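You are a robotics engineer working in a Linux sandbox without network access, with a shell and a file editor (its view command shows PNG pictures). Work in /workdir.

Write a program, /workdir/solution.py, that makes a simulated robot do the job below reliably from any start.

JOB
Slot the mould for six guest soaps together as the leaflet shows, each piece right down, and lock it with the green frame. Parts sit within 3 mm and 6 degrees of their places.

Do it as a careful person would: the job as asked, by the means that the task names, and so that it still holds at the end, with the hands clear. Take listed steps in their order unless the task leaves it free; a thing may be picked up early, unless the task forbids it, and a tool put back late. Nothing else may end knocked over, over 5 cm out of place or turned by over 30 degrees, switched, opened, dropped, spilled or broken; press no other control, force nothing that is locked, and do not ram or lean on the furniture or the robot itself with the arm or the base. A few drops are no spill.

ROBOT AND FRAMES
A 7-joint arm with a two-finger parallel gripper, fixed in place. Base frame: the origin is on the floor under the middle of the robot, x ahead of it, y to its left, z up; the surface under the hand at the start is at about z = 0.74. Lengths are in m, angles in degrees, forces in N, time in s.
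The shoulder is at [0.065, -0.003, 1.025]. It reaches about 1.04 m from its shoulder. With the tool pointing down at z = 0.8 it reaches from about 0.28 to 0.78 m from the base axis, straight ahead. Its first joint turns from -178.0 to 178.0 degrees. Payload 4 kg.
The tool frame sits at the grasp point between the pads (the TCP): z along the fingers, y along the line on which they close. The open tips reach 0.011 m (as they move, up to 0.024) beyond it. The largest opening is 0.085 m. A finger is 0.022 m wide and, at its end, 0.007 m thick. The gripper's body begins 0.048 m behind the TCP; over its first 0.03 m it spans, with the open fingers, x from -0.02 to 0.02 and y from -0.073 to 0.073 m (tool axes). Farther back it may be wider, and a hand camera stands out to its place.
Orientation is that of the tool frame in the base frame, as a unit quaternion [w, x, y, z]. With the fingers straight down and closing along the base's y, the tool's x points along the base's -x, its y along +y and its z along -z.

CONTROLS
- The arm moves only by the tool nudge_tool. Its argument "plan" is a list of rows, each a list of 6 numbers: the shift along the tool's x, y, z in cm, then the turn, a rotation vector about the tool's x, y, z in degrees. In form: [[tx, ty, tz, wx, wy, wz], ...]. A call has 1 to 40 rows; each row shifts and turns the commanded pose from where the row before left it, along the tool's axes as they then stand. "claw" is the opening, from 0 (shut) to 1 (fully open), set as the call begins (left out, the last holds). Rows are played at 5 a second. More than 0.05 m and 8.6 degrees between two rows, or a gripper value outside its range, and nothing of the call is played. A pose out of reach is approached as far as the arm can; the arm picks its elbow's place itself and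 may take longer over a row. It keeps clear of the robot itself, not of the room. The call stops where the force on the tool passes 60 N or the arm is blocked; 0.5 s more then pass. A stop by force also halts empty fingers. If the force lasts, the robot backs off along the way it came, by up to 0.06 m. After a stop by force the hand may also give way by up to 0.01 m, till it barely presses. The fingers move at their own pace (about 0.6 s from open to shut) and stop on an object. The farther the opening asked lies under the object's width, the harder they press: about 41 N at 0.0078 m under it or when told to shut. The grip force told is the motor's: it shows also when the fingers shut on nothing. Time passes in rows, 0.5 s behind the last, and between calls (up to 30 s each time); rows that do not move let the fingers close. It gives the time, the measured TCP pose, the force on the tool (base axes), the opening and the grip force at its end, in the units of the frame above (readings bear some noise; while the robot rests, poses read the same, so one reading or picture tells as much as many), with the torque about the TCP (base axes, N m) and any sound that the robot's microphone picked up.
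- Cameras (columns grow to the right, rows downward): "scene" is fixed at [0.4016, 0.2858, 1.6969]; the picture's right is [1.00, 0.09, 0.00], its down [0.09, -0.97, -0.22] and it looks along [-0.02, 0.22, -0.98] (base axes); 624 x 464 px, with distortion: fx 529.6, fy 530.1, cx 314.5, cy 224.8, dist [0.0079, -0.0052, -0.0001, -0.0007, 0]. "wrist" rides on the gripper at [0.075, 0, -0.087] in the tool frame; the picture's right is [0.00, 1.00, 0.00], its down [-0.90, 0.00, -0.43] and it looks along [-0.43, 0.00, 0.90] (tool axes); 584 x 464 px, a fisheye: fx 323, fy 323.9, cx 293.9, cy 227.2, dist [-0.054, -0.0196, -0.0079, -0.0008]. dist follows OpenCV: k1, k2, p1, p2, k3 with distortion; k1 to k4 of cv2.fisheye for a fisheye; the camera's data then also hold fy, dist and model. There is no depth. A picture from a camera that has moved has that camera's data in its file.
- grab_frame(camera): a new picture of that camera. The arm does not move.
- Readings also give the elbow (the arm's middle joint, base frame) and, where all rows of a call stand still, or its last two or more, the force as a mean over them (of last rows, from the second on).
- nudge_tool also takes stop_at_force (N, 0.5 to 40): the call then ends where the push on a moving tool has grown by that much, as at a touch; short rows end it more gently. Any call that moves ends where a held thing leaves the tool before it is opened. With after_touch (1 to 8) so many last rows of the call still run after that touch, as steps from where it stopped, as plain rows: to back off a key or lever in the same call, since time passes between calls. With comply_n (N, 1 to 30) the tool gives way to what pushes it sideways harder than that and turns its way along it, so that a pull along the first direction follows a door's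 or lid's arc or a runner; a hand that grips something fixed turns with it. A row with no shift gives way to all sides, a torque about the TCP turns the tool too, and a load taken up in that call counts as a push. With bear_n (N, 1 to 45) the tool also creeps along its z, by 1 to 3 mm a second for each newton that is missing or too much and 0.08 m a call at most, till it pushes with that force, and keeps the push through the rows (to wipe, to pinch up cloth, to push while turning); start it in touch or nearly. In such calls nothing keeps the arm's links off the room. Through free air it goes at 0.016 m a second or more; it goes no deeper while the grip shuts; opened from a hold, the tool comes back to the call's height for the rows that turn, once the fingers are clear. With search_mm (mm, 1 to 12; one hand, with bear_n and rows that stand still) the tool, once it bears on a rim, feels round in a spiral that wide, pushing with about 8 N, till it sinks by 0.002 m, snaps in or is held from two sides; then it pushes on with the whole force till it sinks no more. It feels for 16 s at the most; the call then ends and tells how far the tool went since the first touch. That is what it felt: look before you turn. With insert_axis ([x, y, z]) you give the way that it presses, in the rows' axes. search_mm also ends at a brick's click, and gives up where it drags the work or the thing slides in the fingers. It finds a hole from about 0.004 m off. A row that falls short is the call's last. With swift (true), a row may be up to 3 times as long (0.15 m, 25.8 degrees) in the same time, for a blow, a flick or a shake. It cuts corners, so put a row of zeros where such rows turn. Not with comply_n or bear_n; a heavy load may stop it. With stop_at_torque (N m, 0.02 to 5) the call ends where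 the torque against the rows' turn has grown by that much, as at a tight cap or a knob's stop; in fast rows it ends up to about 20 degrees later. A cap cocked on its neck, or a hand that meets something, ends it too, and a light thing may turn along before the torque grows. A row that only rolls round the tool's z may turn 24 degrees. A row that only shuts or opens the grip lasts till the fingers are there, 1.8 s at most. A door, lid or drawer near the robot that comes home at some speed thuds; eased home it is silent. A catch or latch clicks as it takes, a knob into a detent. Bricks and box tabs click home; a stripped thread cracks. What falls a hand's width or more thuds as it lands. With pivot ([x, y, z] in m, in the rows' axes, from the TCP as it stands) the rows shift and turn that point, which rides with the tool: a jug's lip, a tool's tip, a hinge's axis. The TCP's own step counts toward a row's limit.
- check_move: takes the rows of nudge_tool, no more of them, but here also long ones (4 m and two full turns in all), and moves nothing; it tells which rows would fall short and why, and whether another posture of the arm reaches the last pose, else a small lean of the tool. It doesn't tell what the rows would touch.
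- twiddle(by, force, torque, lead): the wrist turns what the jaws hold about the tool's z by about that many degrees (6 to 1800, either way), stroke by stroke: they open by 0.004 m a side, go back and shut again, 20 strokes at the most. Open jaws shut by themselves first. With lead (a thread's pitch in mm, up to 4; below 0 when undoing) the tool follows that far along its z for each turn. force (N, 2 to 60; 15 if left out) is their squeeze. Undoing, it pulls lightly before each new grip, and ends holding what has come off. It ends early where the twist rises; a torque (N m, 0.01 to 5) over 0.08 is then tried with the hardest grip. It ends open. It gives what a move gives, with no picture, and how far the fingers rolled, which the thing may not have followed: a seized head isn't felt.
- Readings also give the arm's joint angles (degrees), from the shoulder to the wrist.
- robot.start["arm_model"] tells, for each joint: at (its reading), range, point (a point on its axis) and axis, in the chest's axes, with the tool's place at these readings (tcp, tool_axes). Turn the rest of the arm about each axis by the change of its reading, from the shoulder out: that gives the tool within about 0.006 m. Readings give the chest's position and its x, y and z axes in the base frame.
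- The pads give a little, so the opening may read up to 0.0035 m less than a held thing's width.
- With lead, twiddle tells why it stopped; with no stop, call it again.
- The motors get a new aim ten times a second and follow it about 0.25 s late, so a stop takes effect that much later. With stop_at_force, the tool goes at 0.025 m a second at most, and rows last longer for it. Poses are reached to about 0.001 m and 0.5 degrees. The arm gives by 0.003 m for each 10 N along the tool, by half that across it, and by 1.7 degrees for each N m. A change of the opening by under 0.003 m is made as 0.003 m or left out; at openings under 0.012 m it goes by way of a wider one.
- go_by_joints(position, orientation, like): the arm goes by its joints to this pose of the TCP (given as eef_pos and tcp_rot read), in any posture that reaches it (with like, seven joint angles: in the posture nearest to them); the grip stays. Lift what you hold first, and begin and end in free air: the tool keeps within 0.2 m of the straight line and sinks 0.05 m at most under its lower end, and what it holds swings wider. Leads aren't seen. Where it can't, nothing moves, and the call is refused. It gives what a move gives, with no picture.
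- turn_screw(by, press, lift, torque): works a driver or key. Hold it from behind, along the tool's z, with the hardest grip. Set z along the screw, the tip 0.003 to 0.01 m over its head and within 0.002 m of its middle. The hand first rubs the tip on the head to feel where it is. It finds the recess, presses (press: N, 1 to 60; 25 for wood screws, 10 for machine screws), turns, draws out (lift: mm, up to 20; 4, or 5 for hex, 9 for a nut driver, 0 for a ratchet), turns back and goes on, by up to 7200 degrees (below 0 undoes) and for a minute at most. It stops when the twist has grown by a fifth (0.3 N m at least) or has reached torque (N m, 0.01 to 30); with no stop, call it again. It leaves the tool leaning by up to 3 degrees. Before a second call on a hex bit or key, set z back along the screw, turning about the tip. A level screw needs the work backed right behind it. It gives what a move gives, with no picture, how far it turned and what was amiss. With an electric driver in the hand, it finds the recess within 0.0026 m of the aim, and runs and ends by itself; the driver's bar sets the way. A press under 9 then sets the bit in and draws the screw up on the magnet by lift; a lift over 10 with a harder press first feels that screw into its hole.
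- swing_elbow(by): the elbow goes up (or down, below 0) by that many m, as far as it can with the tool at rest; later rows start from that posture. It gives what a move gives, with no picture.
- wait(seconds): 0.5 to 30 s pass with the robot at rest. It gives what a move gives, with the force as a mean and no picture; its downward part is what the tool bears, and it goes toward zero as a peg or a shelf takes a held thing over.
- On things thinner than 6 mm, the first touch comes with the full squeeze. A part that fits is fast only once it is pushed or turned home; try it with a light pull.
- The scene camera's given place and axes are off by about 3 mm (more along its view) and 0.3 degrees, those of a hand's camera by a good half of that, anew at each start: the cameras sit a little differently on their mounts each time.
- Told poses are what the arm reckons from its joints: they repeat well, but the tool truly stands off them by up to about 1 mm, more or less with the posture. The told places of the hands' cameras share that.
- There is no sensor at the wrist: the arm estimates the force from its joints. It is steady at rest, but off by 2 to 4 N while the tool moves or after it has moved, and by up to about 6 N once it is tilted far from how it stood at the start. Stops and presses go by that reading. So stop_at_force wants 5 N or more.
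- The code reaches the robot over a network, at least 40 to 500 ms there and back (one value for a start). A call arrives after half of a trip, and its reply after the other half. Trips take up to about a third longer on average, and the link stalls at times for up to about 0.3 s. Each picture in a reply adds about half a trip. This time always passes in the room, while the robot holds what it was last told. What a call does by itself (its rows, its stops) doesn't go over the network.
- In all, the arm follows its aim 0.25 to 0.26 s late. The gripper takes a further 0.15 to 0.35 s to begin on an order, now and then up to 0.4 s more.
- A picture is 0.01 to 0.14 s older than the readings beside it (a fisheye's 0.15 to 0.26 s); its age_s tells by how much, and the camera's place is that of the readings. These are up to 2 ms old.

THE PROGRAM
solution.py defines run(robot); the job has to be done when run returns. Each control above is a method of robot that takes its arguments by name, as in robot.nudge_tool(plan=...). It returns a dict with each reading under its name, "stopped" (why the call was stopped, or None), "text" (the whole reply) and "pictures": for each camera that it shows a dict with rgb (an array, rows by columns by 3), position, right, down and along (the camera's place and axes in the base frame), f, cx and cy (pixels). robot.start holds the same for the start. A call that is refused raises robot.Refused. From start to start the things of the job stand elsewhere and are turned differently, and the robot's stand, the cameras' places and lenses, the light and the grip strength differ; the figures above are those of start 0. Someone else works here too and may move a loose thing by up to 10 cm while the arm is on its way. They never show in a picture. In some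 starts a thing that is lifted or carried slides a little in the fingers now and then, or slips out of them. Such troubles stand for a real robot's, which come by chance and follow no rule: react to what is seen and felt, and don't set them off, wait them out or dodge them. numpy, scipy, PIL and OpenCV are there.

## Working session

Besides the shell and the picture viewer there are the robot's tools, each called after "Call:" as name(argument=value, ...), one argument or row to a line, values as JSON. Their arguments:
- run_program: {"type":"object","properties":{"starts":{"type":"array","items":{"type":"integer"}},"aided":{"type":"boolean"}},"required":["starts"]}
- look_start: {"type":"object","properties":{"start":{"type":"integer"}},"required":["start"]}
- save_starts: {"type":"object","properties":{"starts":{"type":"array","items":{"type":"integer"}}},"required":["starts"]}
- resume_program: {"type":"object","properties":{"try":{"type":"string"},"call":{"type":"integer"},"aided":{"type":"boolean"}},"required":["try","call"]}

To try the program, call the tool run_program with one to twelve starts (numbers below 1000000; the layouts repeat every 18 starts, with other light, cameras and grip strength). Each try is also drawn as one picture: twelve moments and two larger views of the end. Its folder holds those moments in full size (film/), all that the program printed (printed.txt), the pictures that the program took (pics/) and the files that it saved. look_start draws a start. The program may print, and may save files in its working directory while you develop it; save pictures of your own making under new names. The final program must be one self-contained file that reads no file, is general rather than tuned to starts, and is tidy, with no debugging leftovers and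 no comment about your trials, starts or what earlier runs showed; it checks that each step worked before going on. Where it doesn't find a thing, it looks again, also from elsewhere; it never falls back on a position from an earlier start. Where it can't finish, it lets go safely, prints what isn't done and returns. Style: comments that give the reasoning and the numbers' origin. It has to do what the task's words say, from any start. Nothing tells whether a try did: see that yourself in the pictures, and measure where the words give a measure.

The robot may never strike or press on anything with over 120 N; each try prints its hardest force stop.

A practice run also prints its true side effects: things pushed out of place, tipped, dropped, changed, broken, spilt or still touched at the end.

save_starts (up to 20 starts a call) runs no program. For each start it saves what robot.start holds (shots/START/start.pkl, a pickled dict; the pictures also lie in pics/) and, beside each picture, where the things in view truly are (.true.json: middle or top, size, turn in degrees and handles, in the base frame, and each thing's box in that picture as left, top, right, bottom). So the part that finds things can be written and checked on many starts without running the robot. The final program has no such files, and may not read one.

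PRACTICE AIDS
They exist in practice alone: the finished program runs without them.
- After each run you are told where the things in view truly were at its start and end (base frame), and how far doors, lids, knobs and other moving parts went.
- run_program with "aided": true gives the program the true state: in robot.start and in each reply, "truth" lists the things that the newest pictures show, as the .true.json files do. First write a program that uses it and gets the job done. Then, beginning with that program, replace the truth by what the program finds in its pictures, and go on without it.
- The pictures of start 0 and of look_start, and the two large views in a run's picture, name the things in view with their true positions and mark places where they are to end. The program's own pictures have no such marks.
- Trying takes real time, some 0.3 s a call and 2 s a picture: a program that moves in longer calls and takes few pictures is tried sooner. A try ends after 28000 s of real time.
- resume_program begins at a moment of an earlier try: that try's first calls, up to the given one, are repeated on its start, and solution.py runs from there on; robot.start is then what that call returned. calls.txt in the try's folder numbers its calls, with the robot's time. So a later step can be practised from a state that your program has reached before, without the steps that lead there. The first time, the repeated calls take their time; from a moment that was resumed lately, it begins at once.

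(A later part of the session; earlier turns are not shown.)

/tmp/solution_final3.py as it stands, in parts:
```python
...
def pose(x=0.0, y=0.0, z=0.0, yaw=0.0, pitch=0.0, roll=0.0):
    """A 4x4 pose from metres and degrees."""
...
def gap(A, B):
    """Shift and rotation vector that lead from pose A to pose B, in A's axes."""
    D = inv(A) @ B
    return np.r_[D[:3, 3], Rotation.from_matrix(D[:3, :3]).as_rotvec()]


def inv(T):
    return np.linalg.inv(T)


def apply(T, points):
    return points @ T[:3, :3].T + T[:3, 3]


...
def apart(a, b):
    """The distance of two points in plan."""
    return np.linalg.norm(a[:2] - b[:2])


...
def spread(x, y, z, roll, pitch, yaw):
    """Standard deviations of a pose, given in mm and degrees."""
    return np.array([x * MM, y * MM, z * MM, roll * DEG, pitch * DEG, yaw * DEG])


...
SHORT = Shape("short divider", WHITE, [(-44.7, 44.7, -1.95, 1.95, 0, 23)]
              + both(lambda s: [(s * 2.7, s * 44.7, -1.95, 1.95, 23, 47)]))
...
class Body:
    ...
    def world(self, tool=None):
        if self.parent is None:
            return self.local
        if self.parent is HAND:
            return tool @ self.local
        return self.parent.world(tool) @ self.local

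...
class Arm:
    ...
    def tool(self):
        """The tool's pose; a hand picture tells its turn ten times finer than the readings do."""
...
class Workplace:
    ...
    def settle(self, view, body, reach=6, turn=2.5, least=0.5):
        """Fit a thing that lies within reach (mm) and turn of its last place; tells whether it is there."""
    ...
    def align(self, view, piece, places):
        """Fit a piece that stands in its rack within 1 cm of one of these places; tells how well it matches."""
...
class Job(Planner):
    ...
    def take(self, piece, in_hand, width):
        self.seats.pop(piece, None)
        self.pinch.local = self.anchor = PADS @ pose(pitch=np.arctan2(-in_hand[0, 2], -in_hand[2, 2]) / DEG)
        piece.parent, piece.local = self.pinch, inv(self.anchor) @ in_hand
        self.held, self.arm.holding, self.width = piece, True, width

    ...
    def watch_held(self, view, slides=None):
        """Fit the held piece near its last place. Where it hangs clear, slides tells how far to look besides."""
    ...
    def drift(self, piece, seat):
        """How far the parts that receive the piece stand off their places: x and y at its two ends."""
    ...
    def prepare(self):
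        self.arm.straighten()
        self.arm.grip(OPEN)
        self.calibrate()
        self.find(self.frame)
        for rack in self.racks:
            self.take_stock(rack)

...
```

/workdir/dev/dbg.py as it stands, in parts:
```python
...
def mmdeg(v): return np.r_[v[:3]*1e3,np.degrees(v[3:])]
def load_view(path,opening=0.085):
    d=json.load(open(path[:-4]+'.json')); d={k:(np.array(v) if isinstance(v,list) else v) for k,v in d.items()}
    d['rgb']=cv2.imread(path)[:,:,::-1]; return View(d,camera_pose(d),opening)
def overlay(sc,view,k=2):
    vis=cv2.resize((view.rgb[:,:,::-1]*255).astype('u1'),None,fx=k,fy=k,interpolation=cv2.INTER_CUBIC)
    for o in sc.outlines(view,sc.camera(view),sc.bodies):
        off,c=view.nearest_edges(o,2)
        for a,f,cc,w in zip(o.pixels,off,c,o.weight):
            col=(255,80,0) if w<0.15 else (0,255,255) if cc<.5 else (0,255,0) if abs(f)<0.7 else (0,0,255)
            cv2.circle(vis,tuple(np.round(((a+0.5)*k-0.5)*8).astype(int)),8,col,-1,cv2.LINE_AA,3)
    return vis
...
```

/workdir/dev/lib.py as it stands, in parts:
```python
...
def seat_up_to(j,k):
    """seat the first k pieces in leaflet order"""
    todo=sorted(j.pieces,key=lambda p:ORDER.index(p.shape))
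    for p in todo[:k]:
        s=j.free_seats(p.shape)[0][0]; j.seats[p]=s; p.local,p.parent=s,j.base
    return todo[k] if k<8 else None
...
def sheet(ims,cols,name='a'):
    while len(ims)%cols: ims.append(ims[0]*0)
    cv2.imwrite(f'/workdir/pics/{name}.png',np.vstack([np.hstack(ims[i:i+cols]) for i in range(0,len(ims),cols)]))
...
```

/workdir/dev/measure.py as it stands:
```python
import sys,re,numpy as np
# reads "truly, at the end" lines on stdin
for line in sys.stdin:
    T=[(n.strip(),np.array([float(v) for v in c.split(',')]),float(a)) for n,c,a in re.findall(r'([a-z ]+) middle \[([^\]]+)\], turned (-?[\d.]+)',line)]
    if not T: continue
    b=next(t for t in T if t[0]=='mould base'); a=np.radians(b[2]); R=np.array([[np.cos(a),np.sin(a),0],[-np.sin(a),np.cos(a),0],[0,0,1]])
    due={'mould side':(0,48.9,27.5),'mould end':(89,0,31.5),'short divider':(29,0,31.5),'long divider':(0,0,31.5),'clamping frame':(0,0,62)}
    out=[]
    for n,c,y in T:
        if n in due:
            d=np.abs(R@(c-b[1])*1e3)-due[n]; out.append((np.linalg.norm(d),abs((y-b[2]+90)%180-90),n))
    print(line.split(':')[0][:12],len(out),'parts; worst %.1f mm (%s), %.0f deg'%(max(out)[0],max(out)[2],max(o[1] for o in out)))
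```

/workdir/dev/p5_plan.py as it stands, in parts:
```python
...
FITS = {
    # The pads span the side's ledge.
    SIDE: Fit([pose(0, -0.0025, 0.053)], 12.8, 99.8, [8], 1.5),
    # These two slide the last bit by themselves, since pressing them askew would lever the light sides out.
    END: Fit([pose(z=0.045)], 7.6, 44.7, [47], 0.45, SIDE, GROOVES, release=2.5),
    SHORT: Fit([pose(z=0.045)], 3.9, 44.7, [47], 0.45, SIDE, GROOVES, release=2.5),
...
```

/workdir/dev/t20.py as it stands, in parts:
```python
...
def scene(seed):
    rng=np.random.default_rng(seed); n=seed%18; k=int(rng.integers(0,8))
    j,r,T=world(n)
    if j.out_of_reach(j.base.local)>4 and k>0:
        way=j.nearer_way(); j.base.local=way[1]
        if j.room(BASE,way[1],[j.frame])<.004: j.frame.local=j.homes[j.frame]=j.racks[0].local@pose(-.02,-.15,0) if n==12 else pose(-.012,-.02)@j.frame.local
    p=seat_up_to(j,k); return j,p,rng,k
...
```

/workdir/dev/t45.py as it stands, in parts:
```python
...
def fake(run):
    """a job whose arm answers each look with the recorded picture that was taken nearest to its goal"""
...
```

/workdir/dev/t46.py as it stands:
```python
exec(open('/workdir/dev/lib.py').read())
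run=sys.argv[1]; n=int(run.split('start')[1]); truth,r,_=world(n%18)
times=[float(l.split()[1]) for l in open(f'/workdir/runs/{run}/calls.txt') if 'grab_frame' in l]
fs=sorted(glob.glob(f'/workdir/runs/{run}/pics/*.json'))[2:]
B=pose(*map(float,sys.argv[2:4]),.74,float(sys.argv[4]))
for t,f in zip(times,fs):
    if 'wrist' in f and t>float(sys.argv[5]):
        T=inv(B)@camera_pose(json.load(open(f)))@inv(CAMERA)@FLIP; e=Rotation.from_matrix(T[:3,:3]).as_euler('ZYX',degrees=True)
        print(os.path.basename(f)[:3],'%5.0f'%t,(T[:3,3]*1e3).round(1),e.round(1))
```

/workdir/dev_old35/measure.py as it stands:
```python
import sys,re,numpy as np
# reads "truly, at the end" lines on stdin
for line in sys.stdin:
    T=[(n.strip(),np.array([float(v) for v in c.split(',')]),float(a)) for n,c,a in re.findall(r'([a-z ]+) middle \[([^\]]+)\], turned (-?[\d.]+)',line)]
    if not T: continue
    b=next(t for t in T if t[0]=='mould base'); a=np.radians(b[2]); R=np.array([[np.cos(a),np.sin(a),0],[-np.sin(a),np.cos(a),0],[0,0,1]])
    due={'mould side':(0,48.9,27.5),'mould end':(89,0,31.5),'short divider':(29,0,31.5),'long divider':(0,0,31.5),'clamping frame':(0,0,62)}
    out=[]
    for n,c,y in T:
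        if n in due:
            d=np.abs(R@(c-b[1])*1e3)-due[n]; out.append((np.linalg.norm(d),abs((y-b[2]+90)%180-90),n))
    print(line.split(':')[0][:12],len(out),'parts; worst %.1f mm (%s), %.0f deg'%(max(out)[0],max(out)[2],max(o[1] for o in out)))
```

View /workdir/runs/043_start3288/film.png

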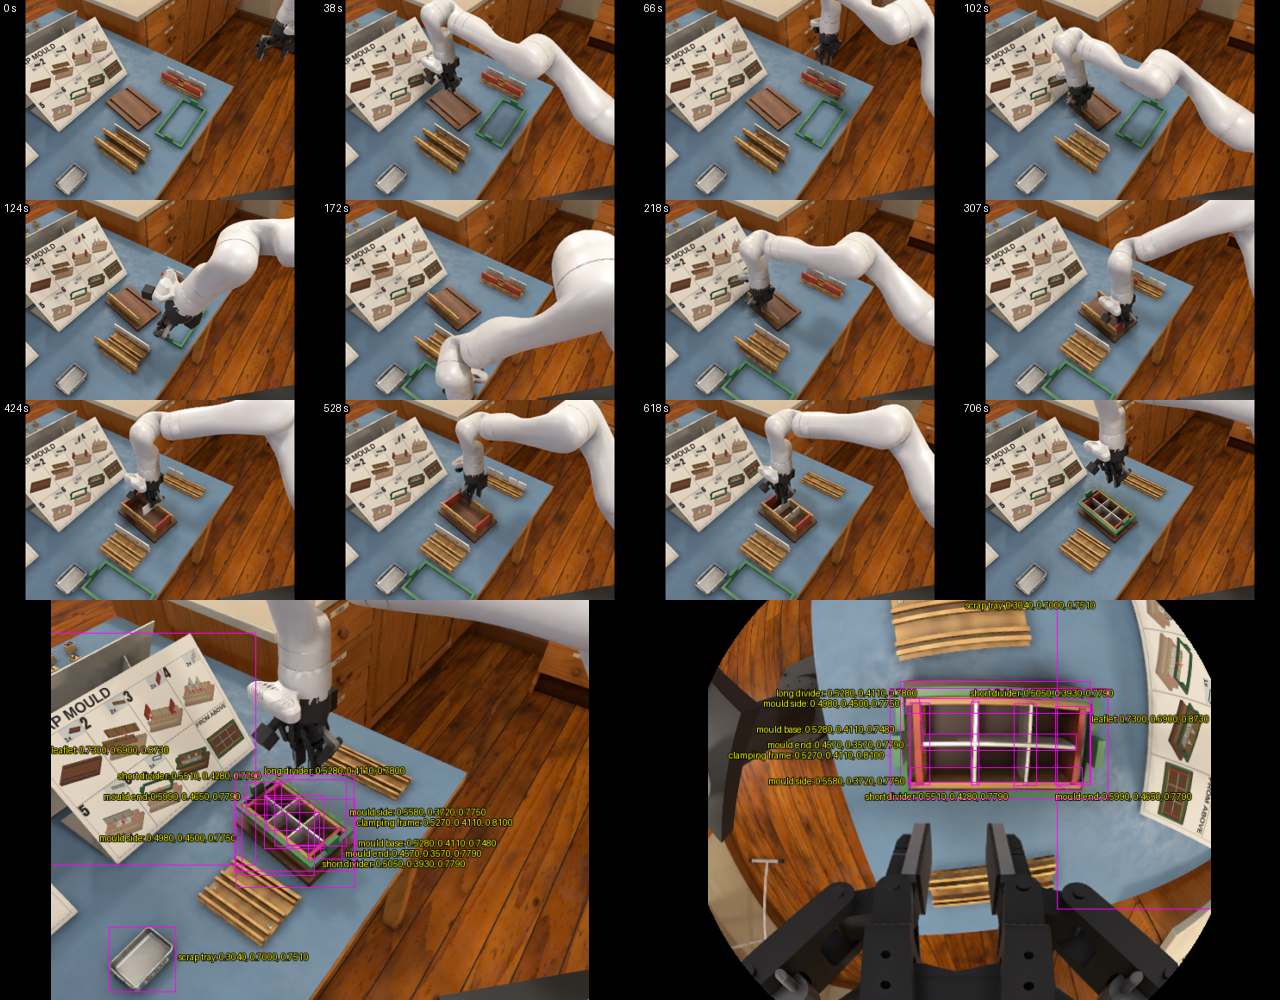

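View /workdir/runs/043_start2009/film.png

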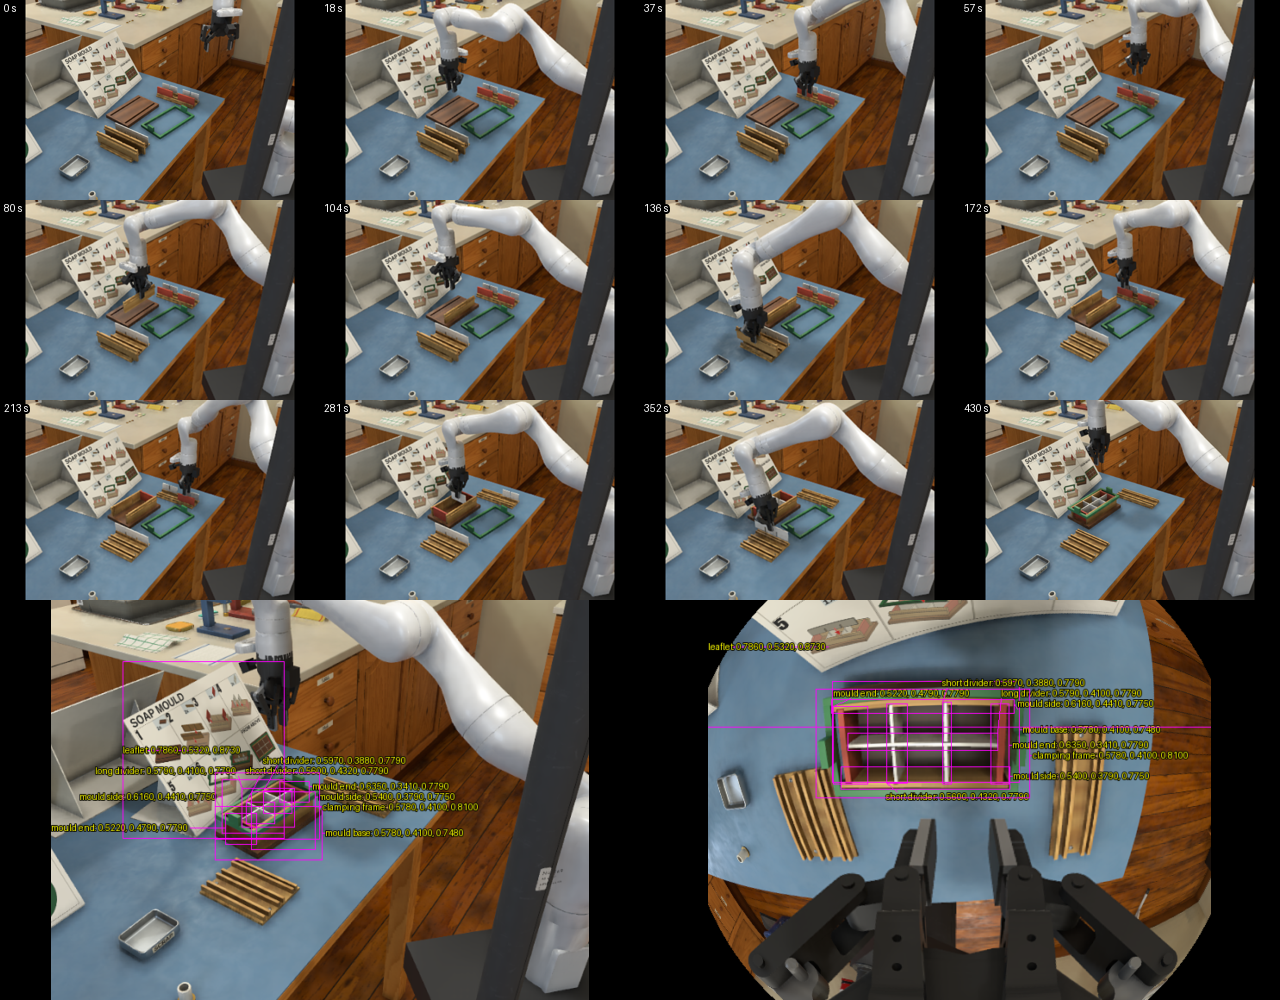

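View /workdir/runs/043_start2038/film.png

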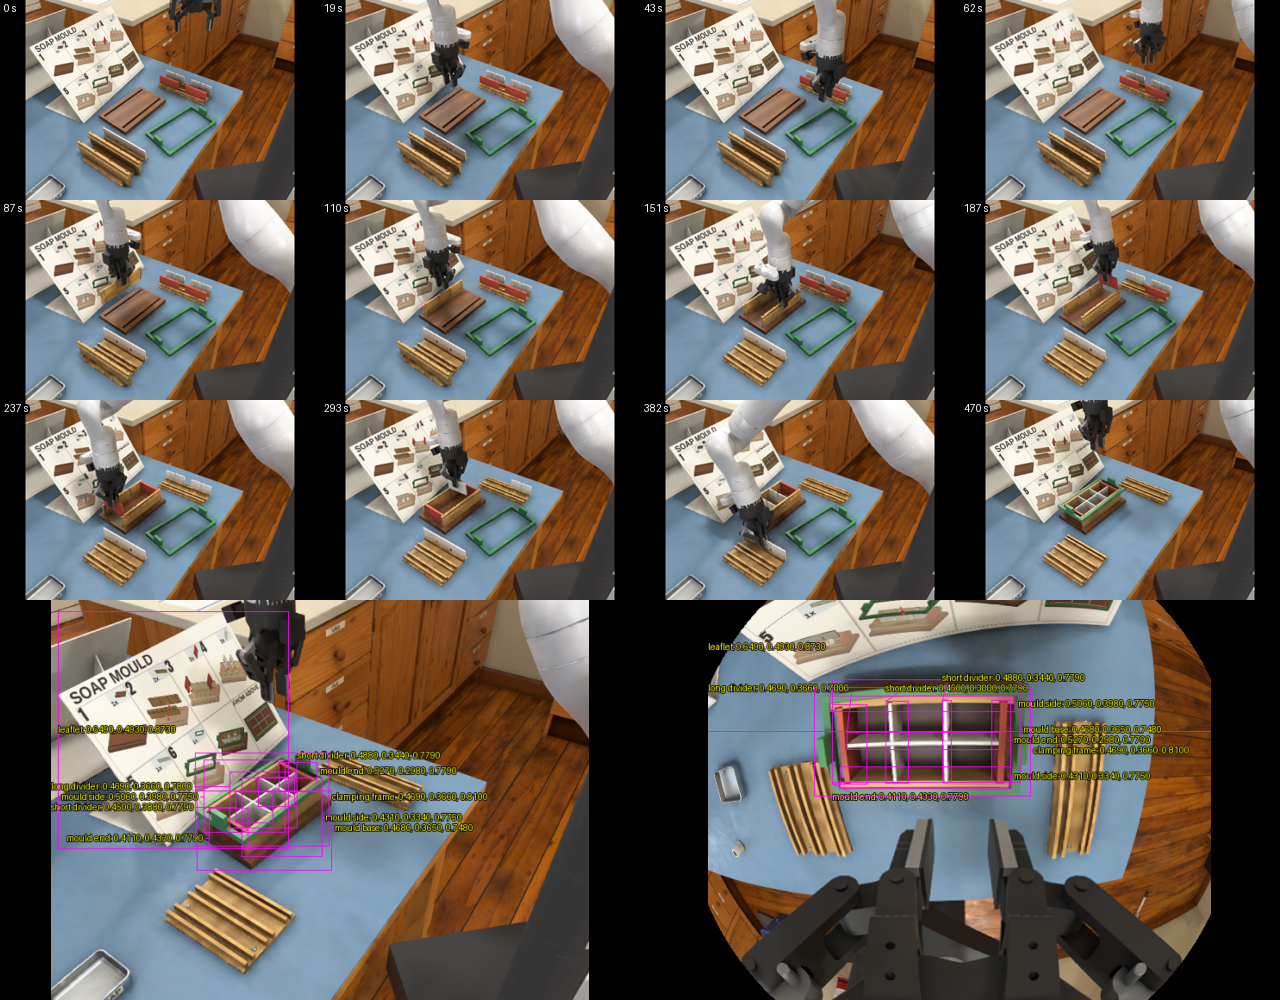

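View /workdir/runs/043_start2001/film.png

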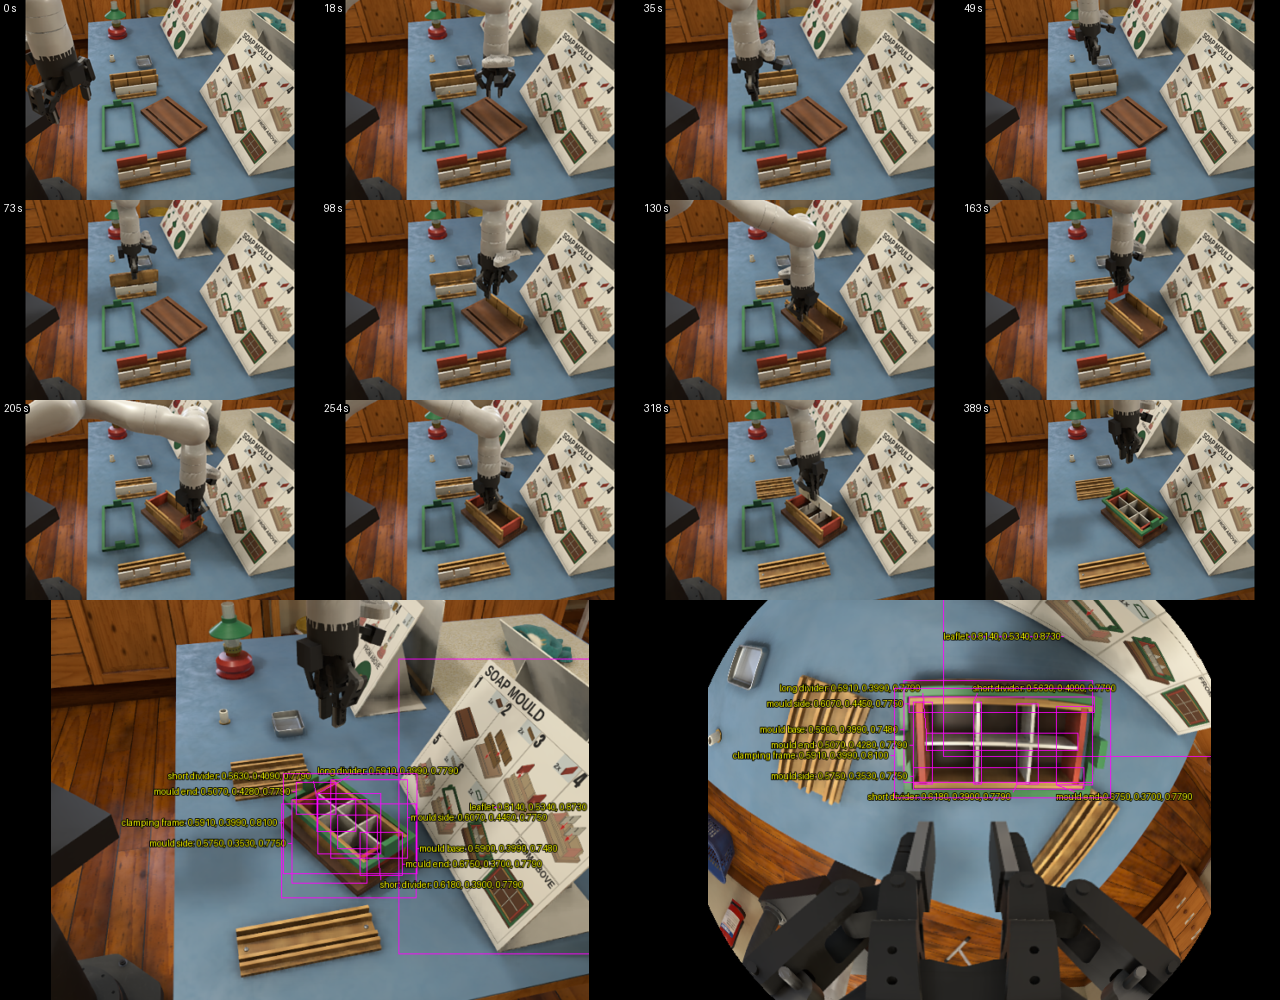

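```bash
cd /workdir; python3 dev/measure.py <<'E'
3288: mould base middle [0.528, 0.411, 0.748], turned -143.0 degrees; mould side middle [0.558, 0.372, 0.775], turned 37.0 degrees; mould side middle [0.498, 0.45, 0.775], turned -143.0 degrees; mould end middle [0.457, 0.357, 0.779], turned 37.0 degrees; mould end middle [0.599, 0.465, 0.779], turned 37.0 degrees; short divider middle [0.505, 0.393, 0.779], turned 37.0 degrees; short divider middle [0.551, 0.428, 0.779], turned 37.0 degrees; long divider middle [0.528, 0.411, 0.78], turned 37.0 degrees; clamping frame middle [0.527, 0.411, 0.81], turned -143.0 degrees
2009: mould base middle [0.578, 0.41, 0.748], turned -50.0 degrees; mould side middle [0.616, 0.441, 0.775], turned 130.0 degrees; mould side middle [0.54, 0.379, 0.775], turned -50.0 degrees; mould end middle [0.522, 0.479, 0.779], turned -50.0 degrees; mould end middle [0.635, 0.341, 0.779], turned -50.0 degrees; short divider middle [0.56, 0.432, 0.779], turned -50.0 degrees; short divider middle [0.597, 0.388, 0.779], turned -50.0 degrees; long divider middle [0.579, 0.41, 0.779], turned -51.0 degrees; clamping frame middle [0.578, 0.41, 0.81], turned 130.0 degrees
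2038: mould base middle [0.468, 0.365, 0.748], turned -49.0 degrees; mould side middle [0.431, 0.334, 0.775], turned -49.0 degrees; mould side middle [0.506, 0.398, 0.775], turned 131.0 degrees; mould end middle [0.411, 0.433, 0.779], turned -49.0 degrees; mould end middle [0.527, 0.298, 0.779], turned -49.0 degrees; short divider middle [0.45, 0.388, 0.779], turned -49.0 degrees; short divider middle [0.488, 0.344, 0.779], turned -50.0 degrees; long divider middle [0.469, 0.366, 0.78], turned -49.0 degrees; clamping frame middle [0.469, 0.366, 0.81], turned 131.0 degrees
2001: mould base middle [0.59, 0.399, 0.748], turned 161.0 degrees; mould side middle [0.575, 0.353, 0.775], turned -19.0 degrees; mould side middle [0.607, 0.445, 0.775], turned 161.0 degrees; mould end middle [0.675, 0.37, 0.779], turned -19.0 degrees; mould end middle [0.507, 0.428, 0.779], turned -19.0 degrees; short divider middle [0.618, 0.39, 0.779], turned -19.0 degrees; short divider middle [0.563, 0.409, 0.779], turned -19.0 degrees; long divider middle [0.591, 0.399, 0.779], turned 161.0 degrees; clamping frame middle [0.591, 0.399, 0.81], turned -19.0 degrees
E
cd /tmp/scratch; python3 /workdir/dev/t46.py 043_start3288 0.528 0.411 -143 300 | head -75
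```

```text
3288 8 parts; worst 1.0 mm (clamping frame), 0 deg
2009 8 parts; worst 1.5 mm (mould end), 1 deg
2038 8 parts; worst 1.7 mm (mould end), 1 deg
2001 8 parts; worst 1.3 mm (mould end), 0 deg
221   301 [88.  -0.5 96.3] [-89.5   0.1  -0.3]
225   306 [87.7 -0.6 63.6] [-89.5   0.1  -0.3]
230   310 [ 87.7  -0.5 108. ] [-89.5   0.1  -0.3]
233   313 [ 28.2  -0.8 149.6] [-89.5   0.1  -0.3]
236   318 [-68.9 216.2  90. ] [-171.8   -5.3   -0.5]
244   330 [-89.4  -0.4 134.1] [-89.9  -5.1  -0.3]
247   333 [-89.8  -4.  116.1] [-89.6  -0.1  -0.1]
250   336 [-89.5  -3.9 107.5] [-89.6   0.3  -0.4]
254   340 [-89.4  -0.5 103. ] [-89.9  -4.8  -0.2]
258   343 [-89.7  -0.8  96.5] [-89.9  -4.8  -0.2]
262   348 [-90.2  -1.1  64.3] [-89.9  -5.2  -0.2]
266   352 [-89.3   3.5 109. ] [-89.9  -5.3  -0.2]
269   355 [-29.9   3.4 150.1] [-89.8  -5.2  -0.2]
273   361 [ 46.1 279.   90.3] [-172.    -0.3   -0.3]
280   372 [ 28.   -0.8 133.2] [-89.9  -0.2   0. ]
283   375 [ 28.3  -4.5 116.9] [-90.    5.3  -0.3]
286   378 [ 27.9  -4.5 107.7] [-90.    5.3  -0.3]
291   382 [ 27.6  -0.7 107.4] [-89.8   0.1  -0.3]
294   386 [ 28.3  -0.4 125. ] [-89.9  -0.1  -0.1]
297   388 [ 28.2  -4.9 117.4] [-89.9   5.4  -0.4]
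300   392 [ 28.6  -4.3 107.9] [-89.9   5.4  -0.4]
304   395 [ 27.9  -1.7 107.5] [-90.3   0.2  -0.2]
307   398 [ 28.6  -1.4 127.9] [-90.2  -0.   -0. ]
311   401 [ 27.6  -4.6 116.6] [-90.    5.3   0.1]
314   404 [ 28.   -4.2 109.2] [-90.1   5.7  -0.2]
318   408 [ 27.2  -1.9 106.9] [-89.6   0.3  -0.3]
321   412 [ 27.9  -1.5 129.7] [-89.5   0.2  -0.3]
324   415 [ 28.1  -5.2 116.5] [-89.9   5.4  -0.4]
327   418 [ 28.1  -4.  110. ] [-89.9   5.4  -0.4]
331   422 [ 28.2  -1.4 107. ] [-90.4   0.4  -0.2]
335   425 [ 28.9  -1.4 129.2] [-90.4   0.2  -0.1]
338   428 [ 28.6  -4.2 116.9] [-89.6   5.5  -0.1]
341   432 [ 28.4  -4.4 109.2] [-90.2   5.6  -0.1]
345   435 [ 28.   -2.3 104.3] [-90.1  -0.2  -0.1]
348   438 [28.3 -0.8 97.6] [-90.1  -0.2  -0.2]
351   442 [ 28.2  -0.5 129.3] [-90.1  -0.2  -0.1]
354   445 [ 28.7  -4.8 116.9] [-90.2   5.5  -0.1]
358   448 [ 28.5  -4.7 108.7] [-90.2   5.4  -0.1]
362   452 [ 27.7  -1.1 107. ] [-90.5   0.1  -0.2]
365   456 [ 27.9  -0.9 130. ] [-90.6  -0.1  -0. ]
368   459 [ 27.8  -4.9 117.5] [-90.2   5.2  -0.2]
371   462 [ 27.9  -4.6 109.1] [-90.7   5.2  -0.1]
375   466 [ 26.8  -2.9 106.3] [-89.7   0.1   0. ]
378   469 [28.2 -1.3 96.9] [-90.2  -0.2  -0.3]
382   473 [ 28.2  -0.6 129.8] [-90.2  -0.2  -0.3]
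387   481 [ 45.5 279.5  92.7] [-172.3   -0.2    0. ]
394   494 [ 44.7 278.8 170.4] [68.  -0.6  0.1]
398   499 [ 45.5 279.8 169.6] [158.   -0.2   0.2]
401   504 [ 46.  280.1 169.8] [-112.1   -0.2    0.3]
404   512 [ -1.   -0.2 160.6] [94.5 -0.1  0.1]
407   517 [ -1.6  -0.3 160.9] [-175.8    0.    -0.1]
410   522 [ -1.2  -0.4 160.6] [-85.6  -0.   -0.2]
414   529 [ -1.2  48.9 101.3] [-179.6   -0.3    0.2]
420   538 [ -0.6  49.2 105.6] [-179.7   -0.1   -0.1]
423   542 [ 47.7 280.1  91. ] [-172.1   -0.3   -0.1]
430   553 [ 28.3  -0.1 133.6] [-89.9   0.3   0.1]
434   556 [ 28.6  -4.2 116.4] [-90.    5.7  -0.2]
437   560 [ 28.1  -3.6 107.1] [-90.    5.7  -0.2]
441   564 [ 28.4  -0.1 102.6] [-90.   -0.   -0.4]
444   566 [28.2  0.1 96. ] [-90.   -0.   -0.4]
448   571 [28.5  0.  63.8] [-90.   -0.   -0.4]
452   576 [ 29.   -0.  108.1] [-90.6  -0.   -0.4]
455   578 [-31.    0.8 150.2] [-90.5  -0.   -0.4]
458   584 [-75.2 262.3  90. ] [-172.    -5.2    0. ]
466   595 [-28.9   0.7 133.9] [-90.3  -5.3  -0.1]
469   599 [-29.2  -3.4 117.9] [-90.1   0.5   0. ]
472   602 [-29.6  -2.7 108.3] [-90.6   0.2  -0.2]
476   606 [-29.8   0.6 104.4] [-90.5  -4.9  -0.2]
479   609 [-29.5   0.6  97. ] [-90.5  -4.9  -0.2]
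483   614 [-29.8   0.3  64.7] [-90.4  -4.9  -0.2]
488   618 [-29.7   4.5 109.2] [-90.4  -4.9  -0.2]
491   621 [ 30.4   3.8 149.6] [-90.4  -4.9  -0.2]
494   627 [  39.6 -119.2   91.1] [-171.9   14.7    0.1]
501   637 [ -1.6   2.1 132.5] [-179.5   14.8    0.2]
504   640 [ -2.1   1.  115.3] [-179.6   17.5   -0. ]
```

```bash
cd /tmp/scratch; cat > /workdir/dev/t52.py <<'E'
exec(open('/workdir/dev/t45.py').read().split("if __name__")[0])
run='043_start3288'; j,truth=fake(run); j.prepare(); V=lambda n,o=.003:load_view(f'/workdir/runs/{run}/pics/{n:03d}_wrist.png',o)
print('mount',mmdeg(j.scene.mount))
j.base.local=pose(.528,.411,j.base.local[2,3],-143); seat_up_to(j,4); j.frame.local=pose(0,-1,.74)
ims=[]
for first,ns in ((273,(280,283,286,291,294,300,304,345,348)),(423,(430,434,437,441,444))):
    v=V(first,.026); piece=min((p for p in j.pieces if p.shape is SHORT and p.parent is None),key=lambda p:apart(p.local[:3,3],v.tool[:3,3])); was=piece.local
    sh=j.align(v,piece,[was]); print('spot',first,'%.2f'%sh,mmdeg(gap(was,piece.local)),'tool in piece',apply(inv(piece.local),v.tool[:3,3])*1e3); ims.append(overlay(j.scene,v,2)[150:850,330:850]); stock=piece.local
    v=V(ns[0]); seat=pose(.029,0,.016,yaw=90); hold=inv(j.base.local@seat@pose(z=.133-.016-.045))@v.tool; hold[:3,3]=FITS[SHORT].grips[0][:3,3]
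    j.take(piece,inv(hold),.003); tips=np.array([[.0447,0,0],[-.0447,0,0]])
    for n in ns:
        v=V(n); clear=n in (280,294,430); j.watch_held(v,spread(3,0,12,0,3,0) if clear else None); ok=j.settle(v,j.base,reach=4,turn=1.5,least=.2)
        ends=apply(inv(j.base.local@seat)@piece.world(v.tool),tips)-tips
        print(n,ok,(ends*1e3).round(1).tolist(),'drift',(j.drift(piece,seat)*1e3).round(1).tolist(),'in hand',mmdeg(gap(inv(hold),j.in_hand)).round(1))
        if n in (286,291,437,441): ims.append(overlay(j.scene,v,2)[150:850,330:850])
    piece.local,piece.parent=stock,None
sheet(ims,3)
E
python3 /workdir/dev/t52.py
```

```text
mount [ 1.17 -0.69  3.29 -0.18  0.09  0.03]
spot 273 0.85 [-4.98  0.1  -0.05  0.07 -0.   -0.07] tool in piece [ 4.89 -0.37 85.09]
280 True [[1.8, 0.1, 76.4], [2.0, 0.2, 69.7]] drift [[0.3, -0.2], [0.2, 0.2]] in hand [ 2.4  0.2  1.2  0.  -4.3  0.2]
283 True [[1.1, -0.4, 64.8], [2.4, 0.4, 49.6]] drift [[-0.4, -0.3], [-0.5, 0.3]] in hand [ 2.4  0.2  1.2  0.  -4.3  0.2]
286 True [[1.5, 0.3, 55.7], [2.8, 0.9, 40.5]] drift [[-0.1, -0.3], [-0.2, 0.4]] in hand [ 2.4  0.2  1.2  0.  -4.3  0.2]
291 True [[1.7, 0.7, 50.9], [1.9, 1.2, 43.9]] drift [[0.2, -0.4], [-0.2, 0.4]] in hand [ 2.4  0.2  1.3  0.  -4.2  0.2]
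294 True [[2.9, -0.1, 68.5], [3.4, 0.0, 59.6]] drift [[0.2, -0.2], [0.2, 0.3]] in hand [ 3.1  0.2  0.5  0.  -5.7  0.2]
300 True [[2.0, -0.1, 56.6], [3.7, 0.3, 39.0]] drift [[-0.2, -0.2], [-0.5, 0.3]] in hand [ 3.1  0.2  0.5  0.  -5.7  0.2]
304 True [[1.3, -0.1, 51.3], [1.8, 1.0, 41.9]] drift [[-0.3, -0.2], [-0.3, 0.3]] in hand [ 3.1  0.2  0.6  0.  -5.6  0.2]
345 True [[0.5, 0.1, 48.1], [1.0, 0.8, 39.3]] drift [[1.7, -0.1], [-0.2, 0.4]] in hand [ 3.1  0.2  0.7  0.  -5.7  0.2]
348 True [[1.7, 0.0, 41.7], [2.2, 0.6, 32.7]] drift [[1.6, -0.6], [-0.3, 0.5]] in hand [ 3.1  0.2  0.8  0.  -5.7  0.2]
spot 423 1.00 [ 6.2   0.14  0.09 -0.03 -0.    0.22] tool in piece [ 0.42  0.37 85.66]
430 True [[-0.3, -0.1, 72.2], [-0.3, 0.1, 72.1]] drift [[0.3, -0.4], [0.3, 0.4]] in hand [ 0.2  0.1 -0.1 -0.  -0.1 -0.2]
434 True [[-1.2, -0.2, 59.8], [-0.8, 0.2, 51.4]] drift [[-0.2, -0.5], [-0.5, 0.3]] in hand [ 0.2  0.1  0.2 -0.  -0.2 -0.2]
437 True [[-0.8, 0.3, 50.8], [-0.4, 0.7, 42.5]] drift [[-0.1, -0.4], [-0.5, 0.3]] in hand [ 0.   0.1  0.3 -0.  -0.  -0.2]
441 True [[-1.0, 0.2, 41.8], [-1.0, 0.7, 42.0]] drift [[0.3, -0.5], [-0.1, 0.3]] in hand [ 0.   0.1  0.4  0.  -0.2 -0.2]
444 True [[-1.2, 0.2, 35.1], [-1.2, 0.7, 35.4]] drift [[-0.2, -0.6], [-0.4, 0.4]] in hand [ 0.1  0.1  0.4 -0.  -0.2 -0.2]
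```

View /workdir/pics/a.png

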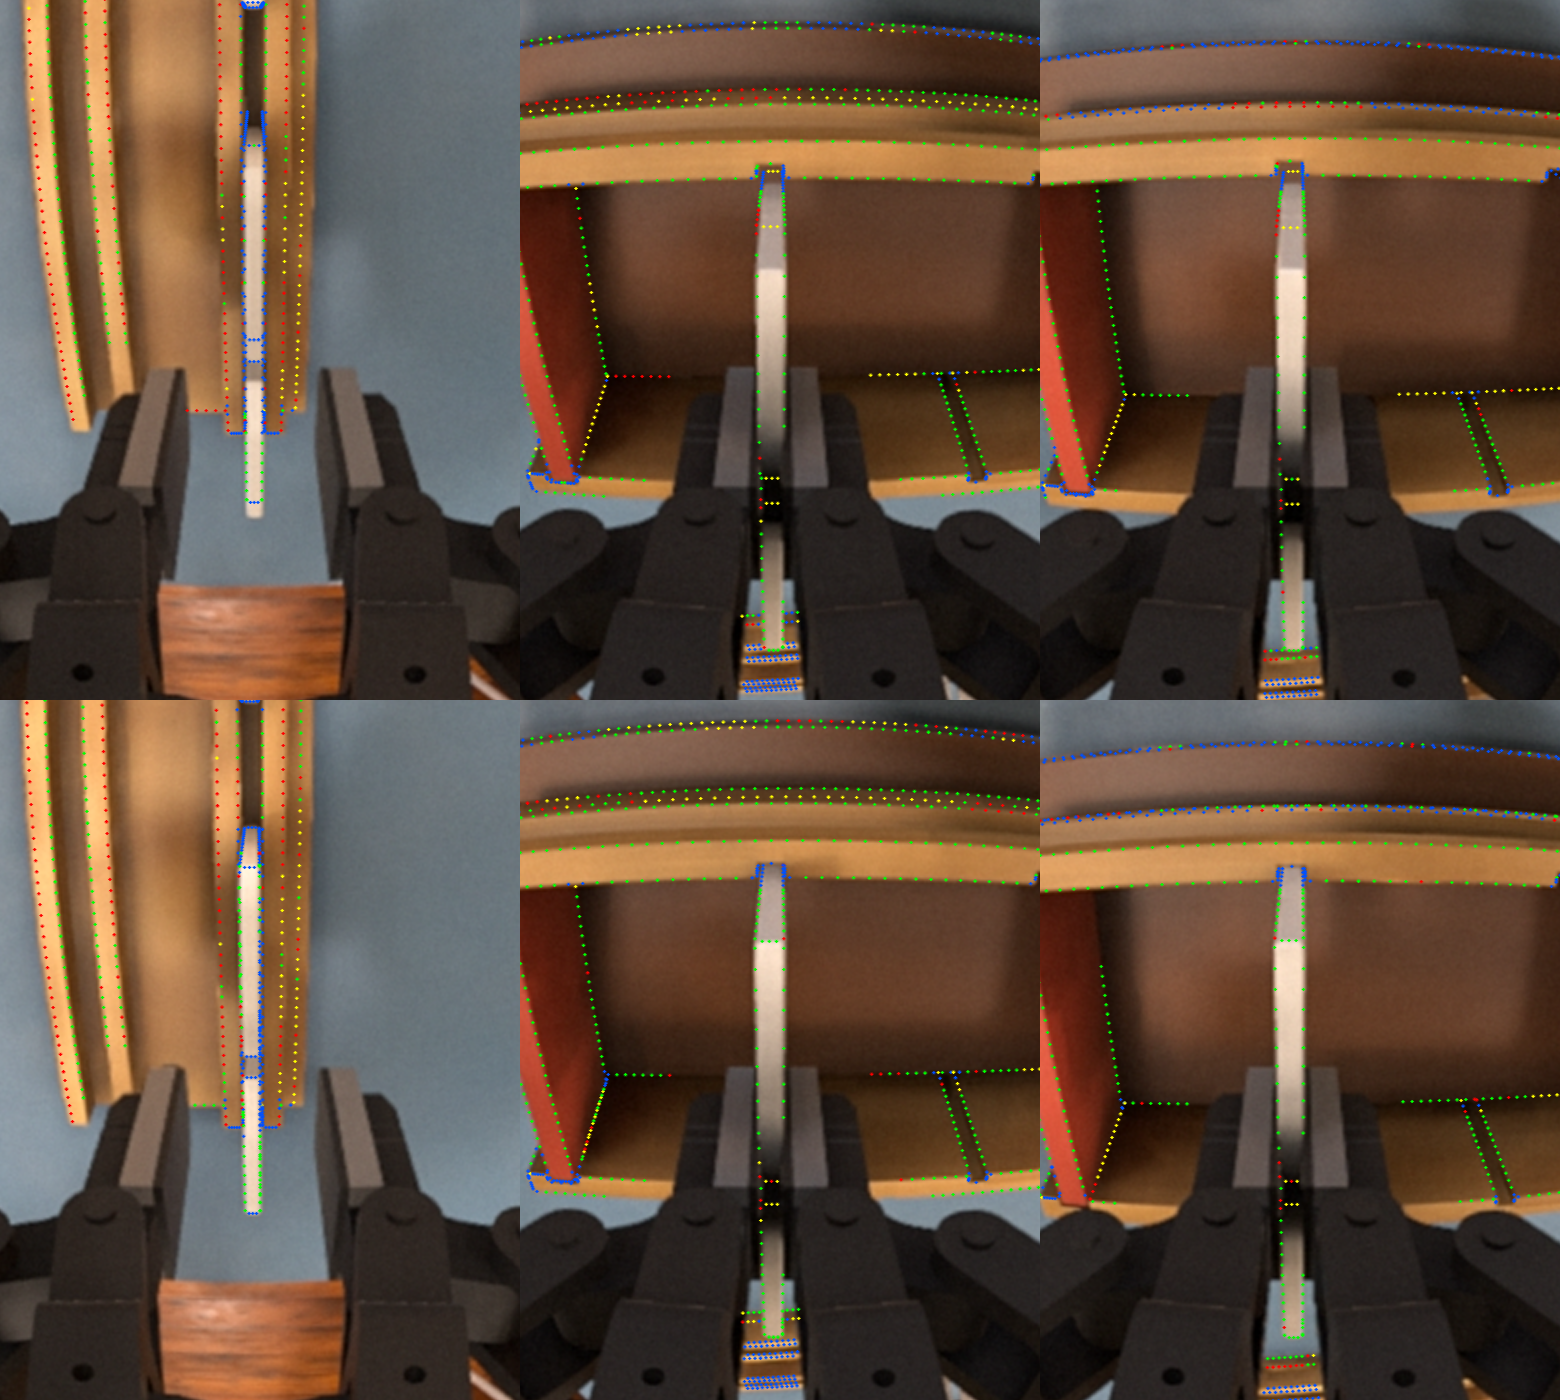

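```bash
cd /workdir; md5sum solution.py /tmp/solution_final3.py; ls; ls dev | head -100; wc -l solution.py
```

```text
500aafd8bdbe932dd8825a3075c936e9  solution.py
500aafd8bdbe932dd8825a3075c936e9  /tmp/solution_final3.py
__pycache__
dev
dev_old14
dev_old17
dev_old18
dev_old21
dev_old26
dev_old30
dev_old33
dev_old35
dev_old36
pics
runs
shots
solution.py
start0
ba.py
base_lib.py
build.sh
dbg.py
exp.py
geo.py
h1.py
h2.py
h3.py
h_common.py
lib.py
lint.py
measure.py
old_p4_job.py
p0_head.py
p1_model.py
p2_vision.py
p3_arm.py
p4_place.py
p5_plan.py
p6_job.py
r.py
s.sh
t1.py
t10.py
t11.py
t12.py
t13.py
t14.py
t15.py
t16.py
t17.py
t18.py
t19.py
t2.py
t20.py
t21.py
t22.py
t23.py
t24.py
t25.py
t26.py
t27.py
t28.py
t29.py
t3.py
t30.py
t31.py
t32.py
t33.py
t34.py
t35.py
t36.py
t37.py
t38.py
t39.py
t4.py
t40.py
t41.py
t42.py
t43.py
t44.py
t45.py
t46.py
t47.py
t48.py
t49.py
t5.py
t50.py
t51.py
t52.py
t6.py
t7.py
t8.py
t9.py
v.py
2060 solution.py
```

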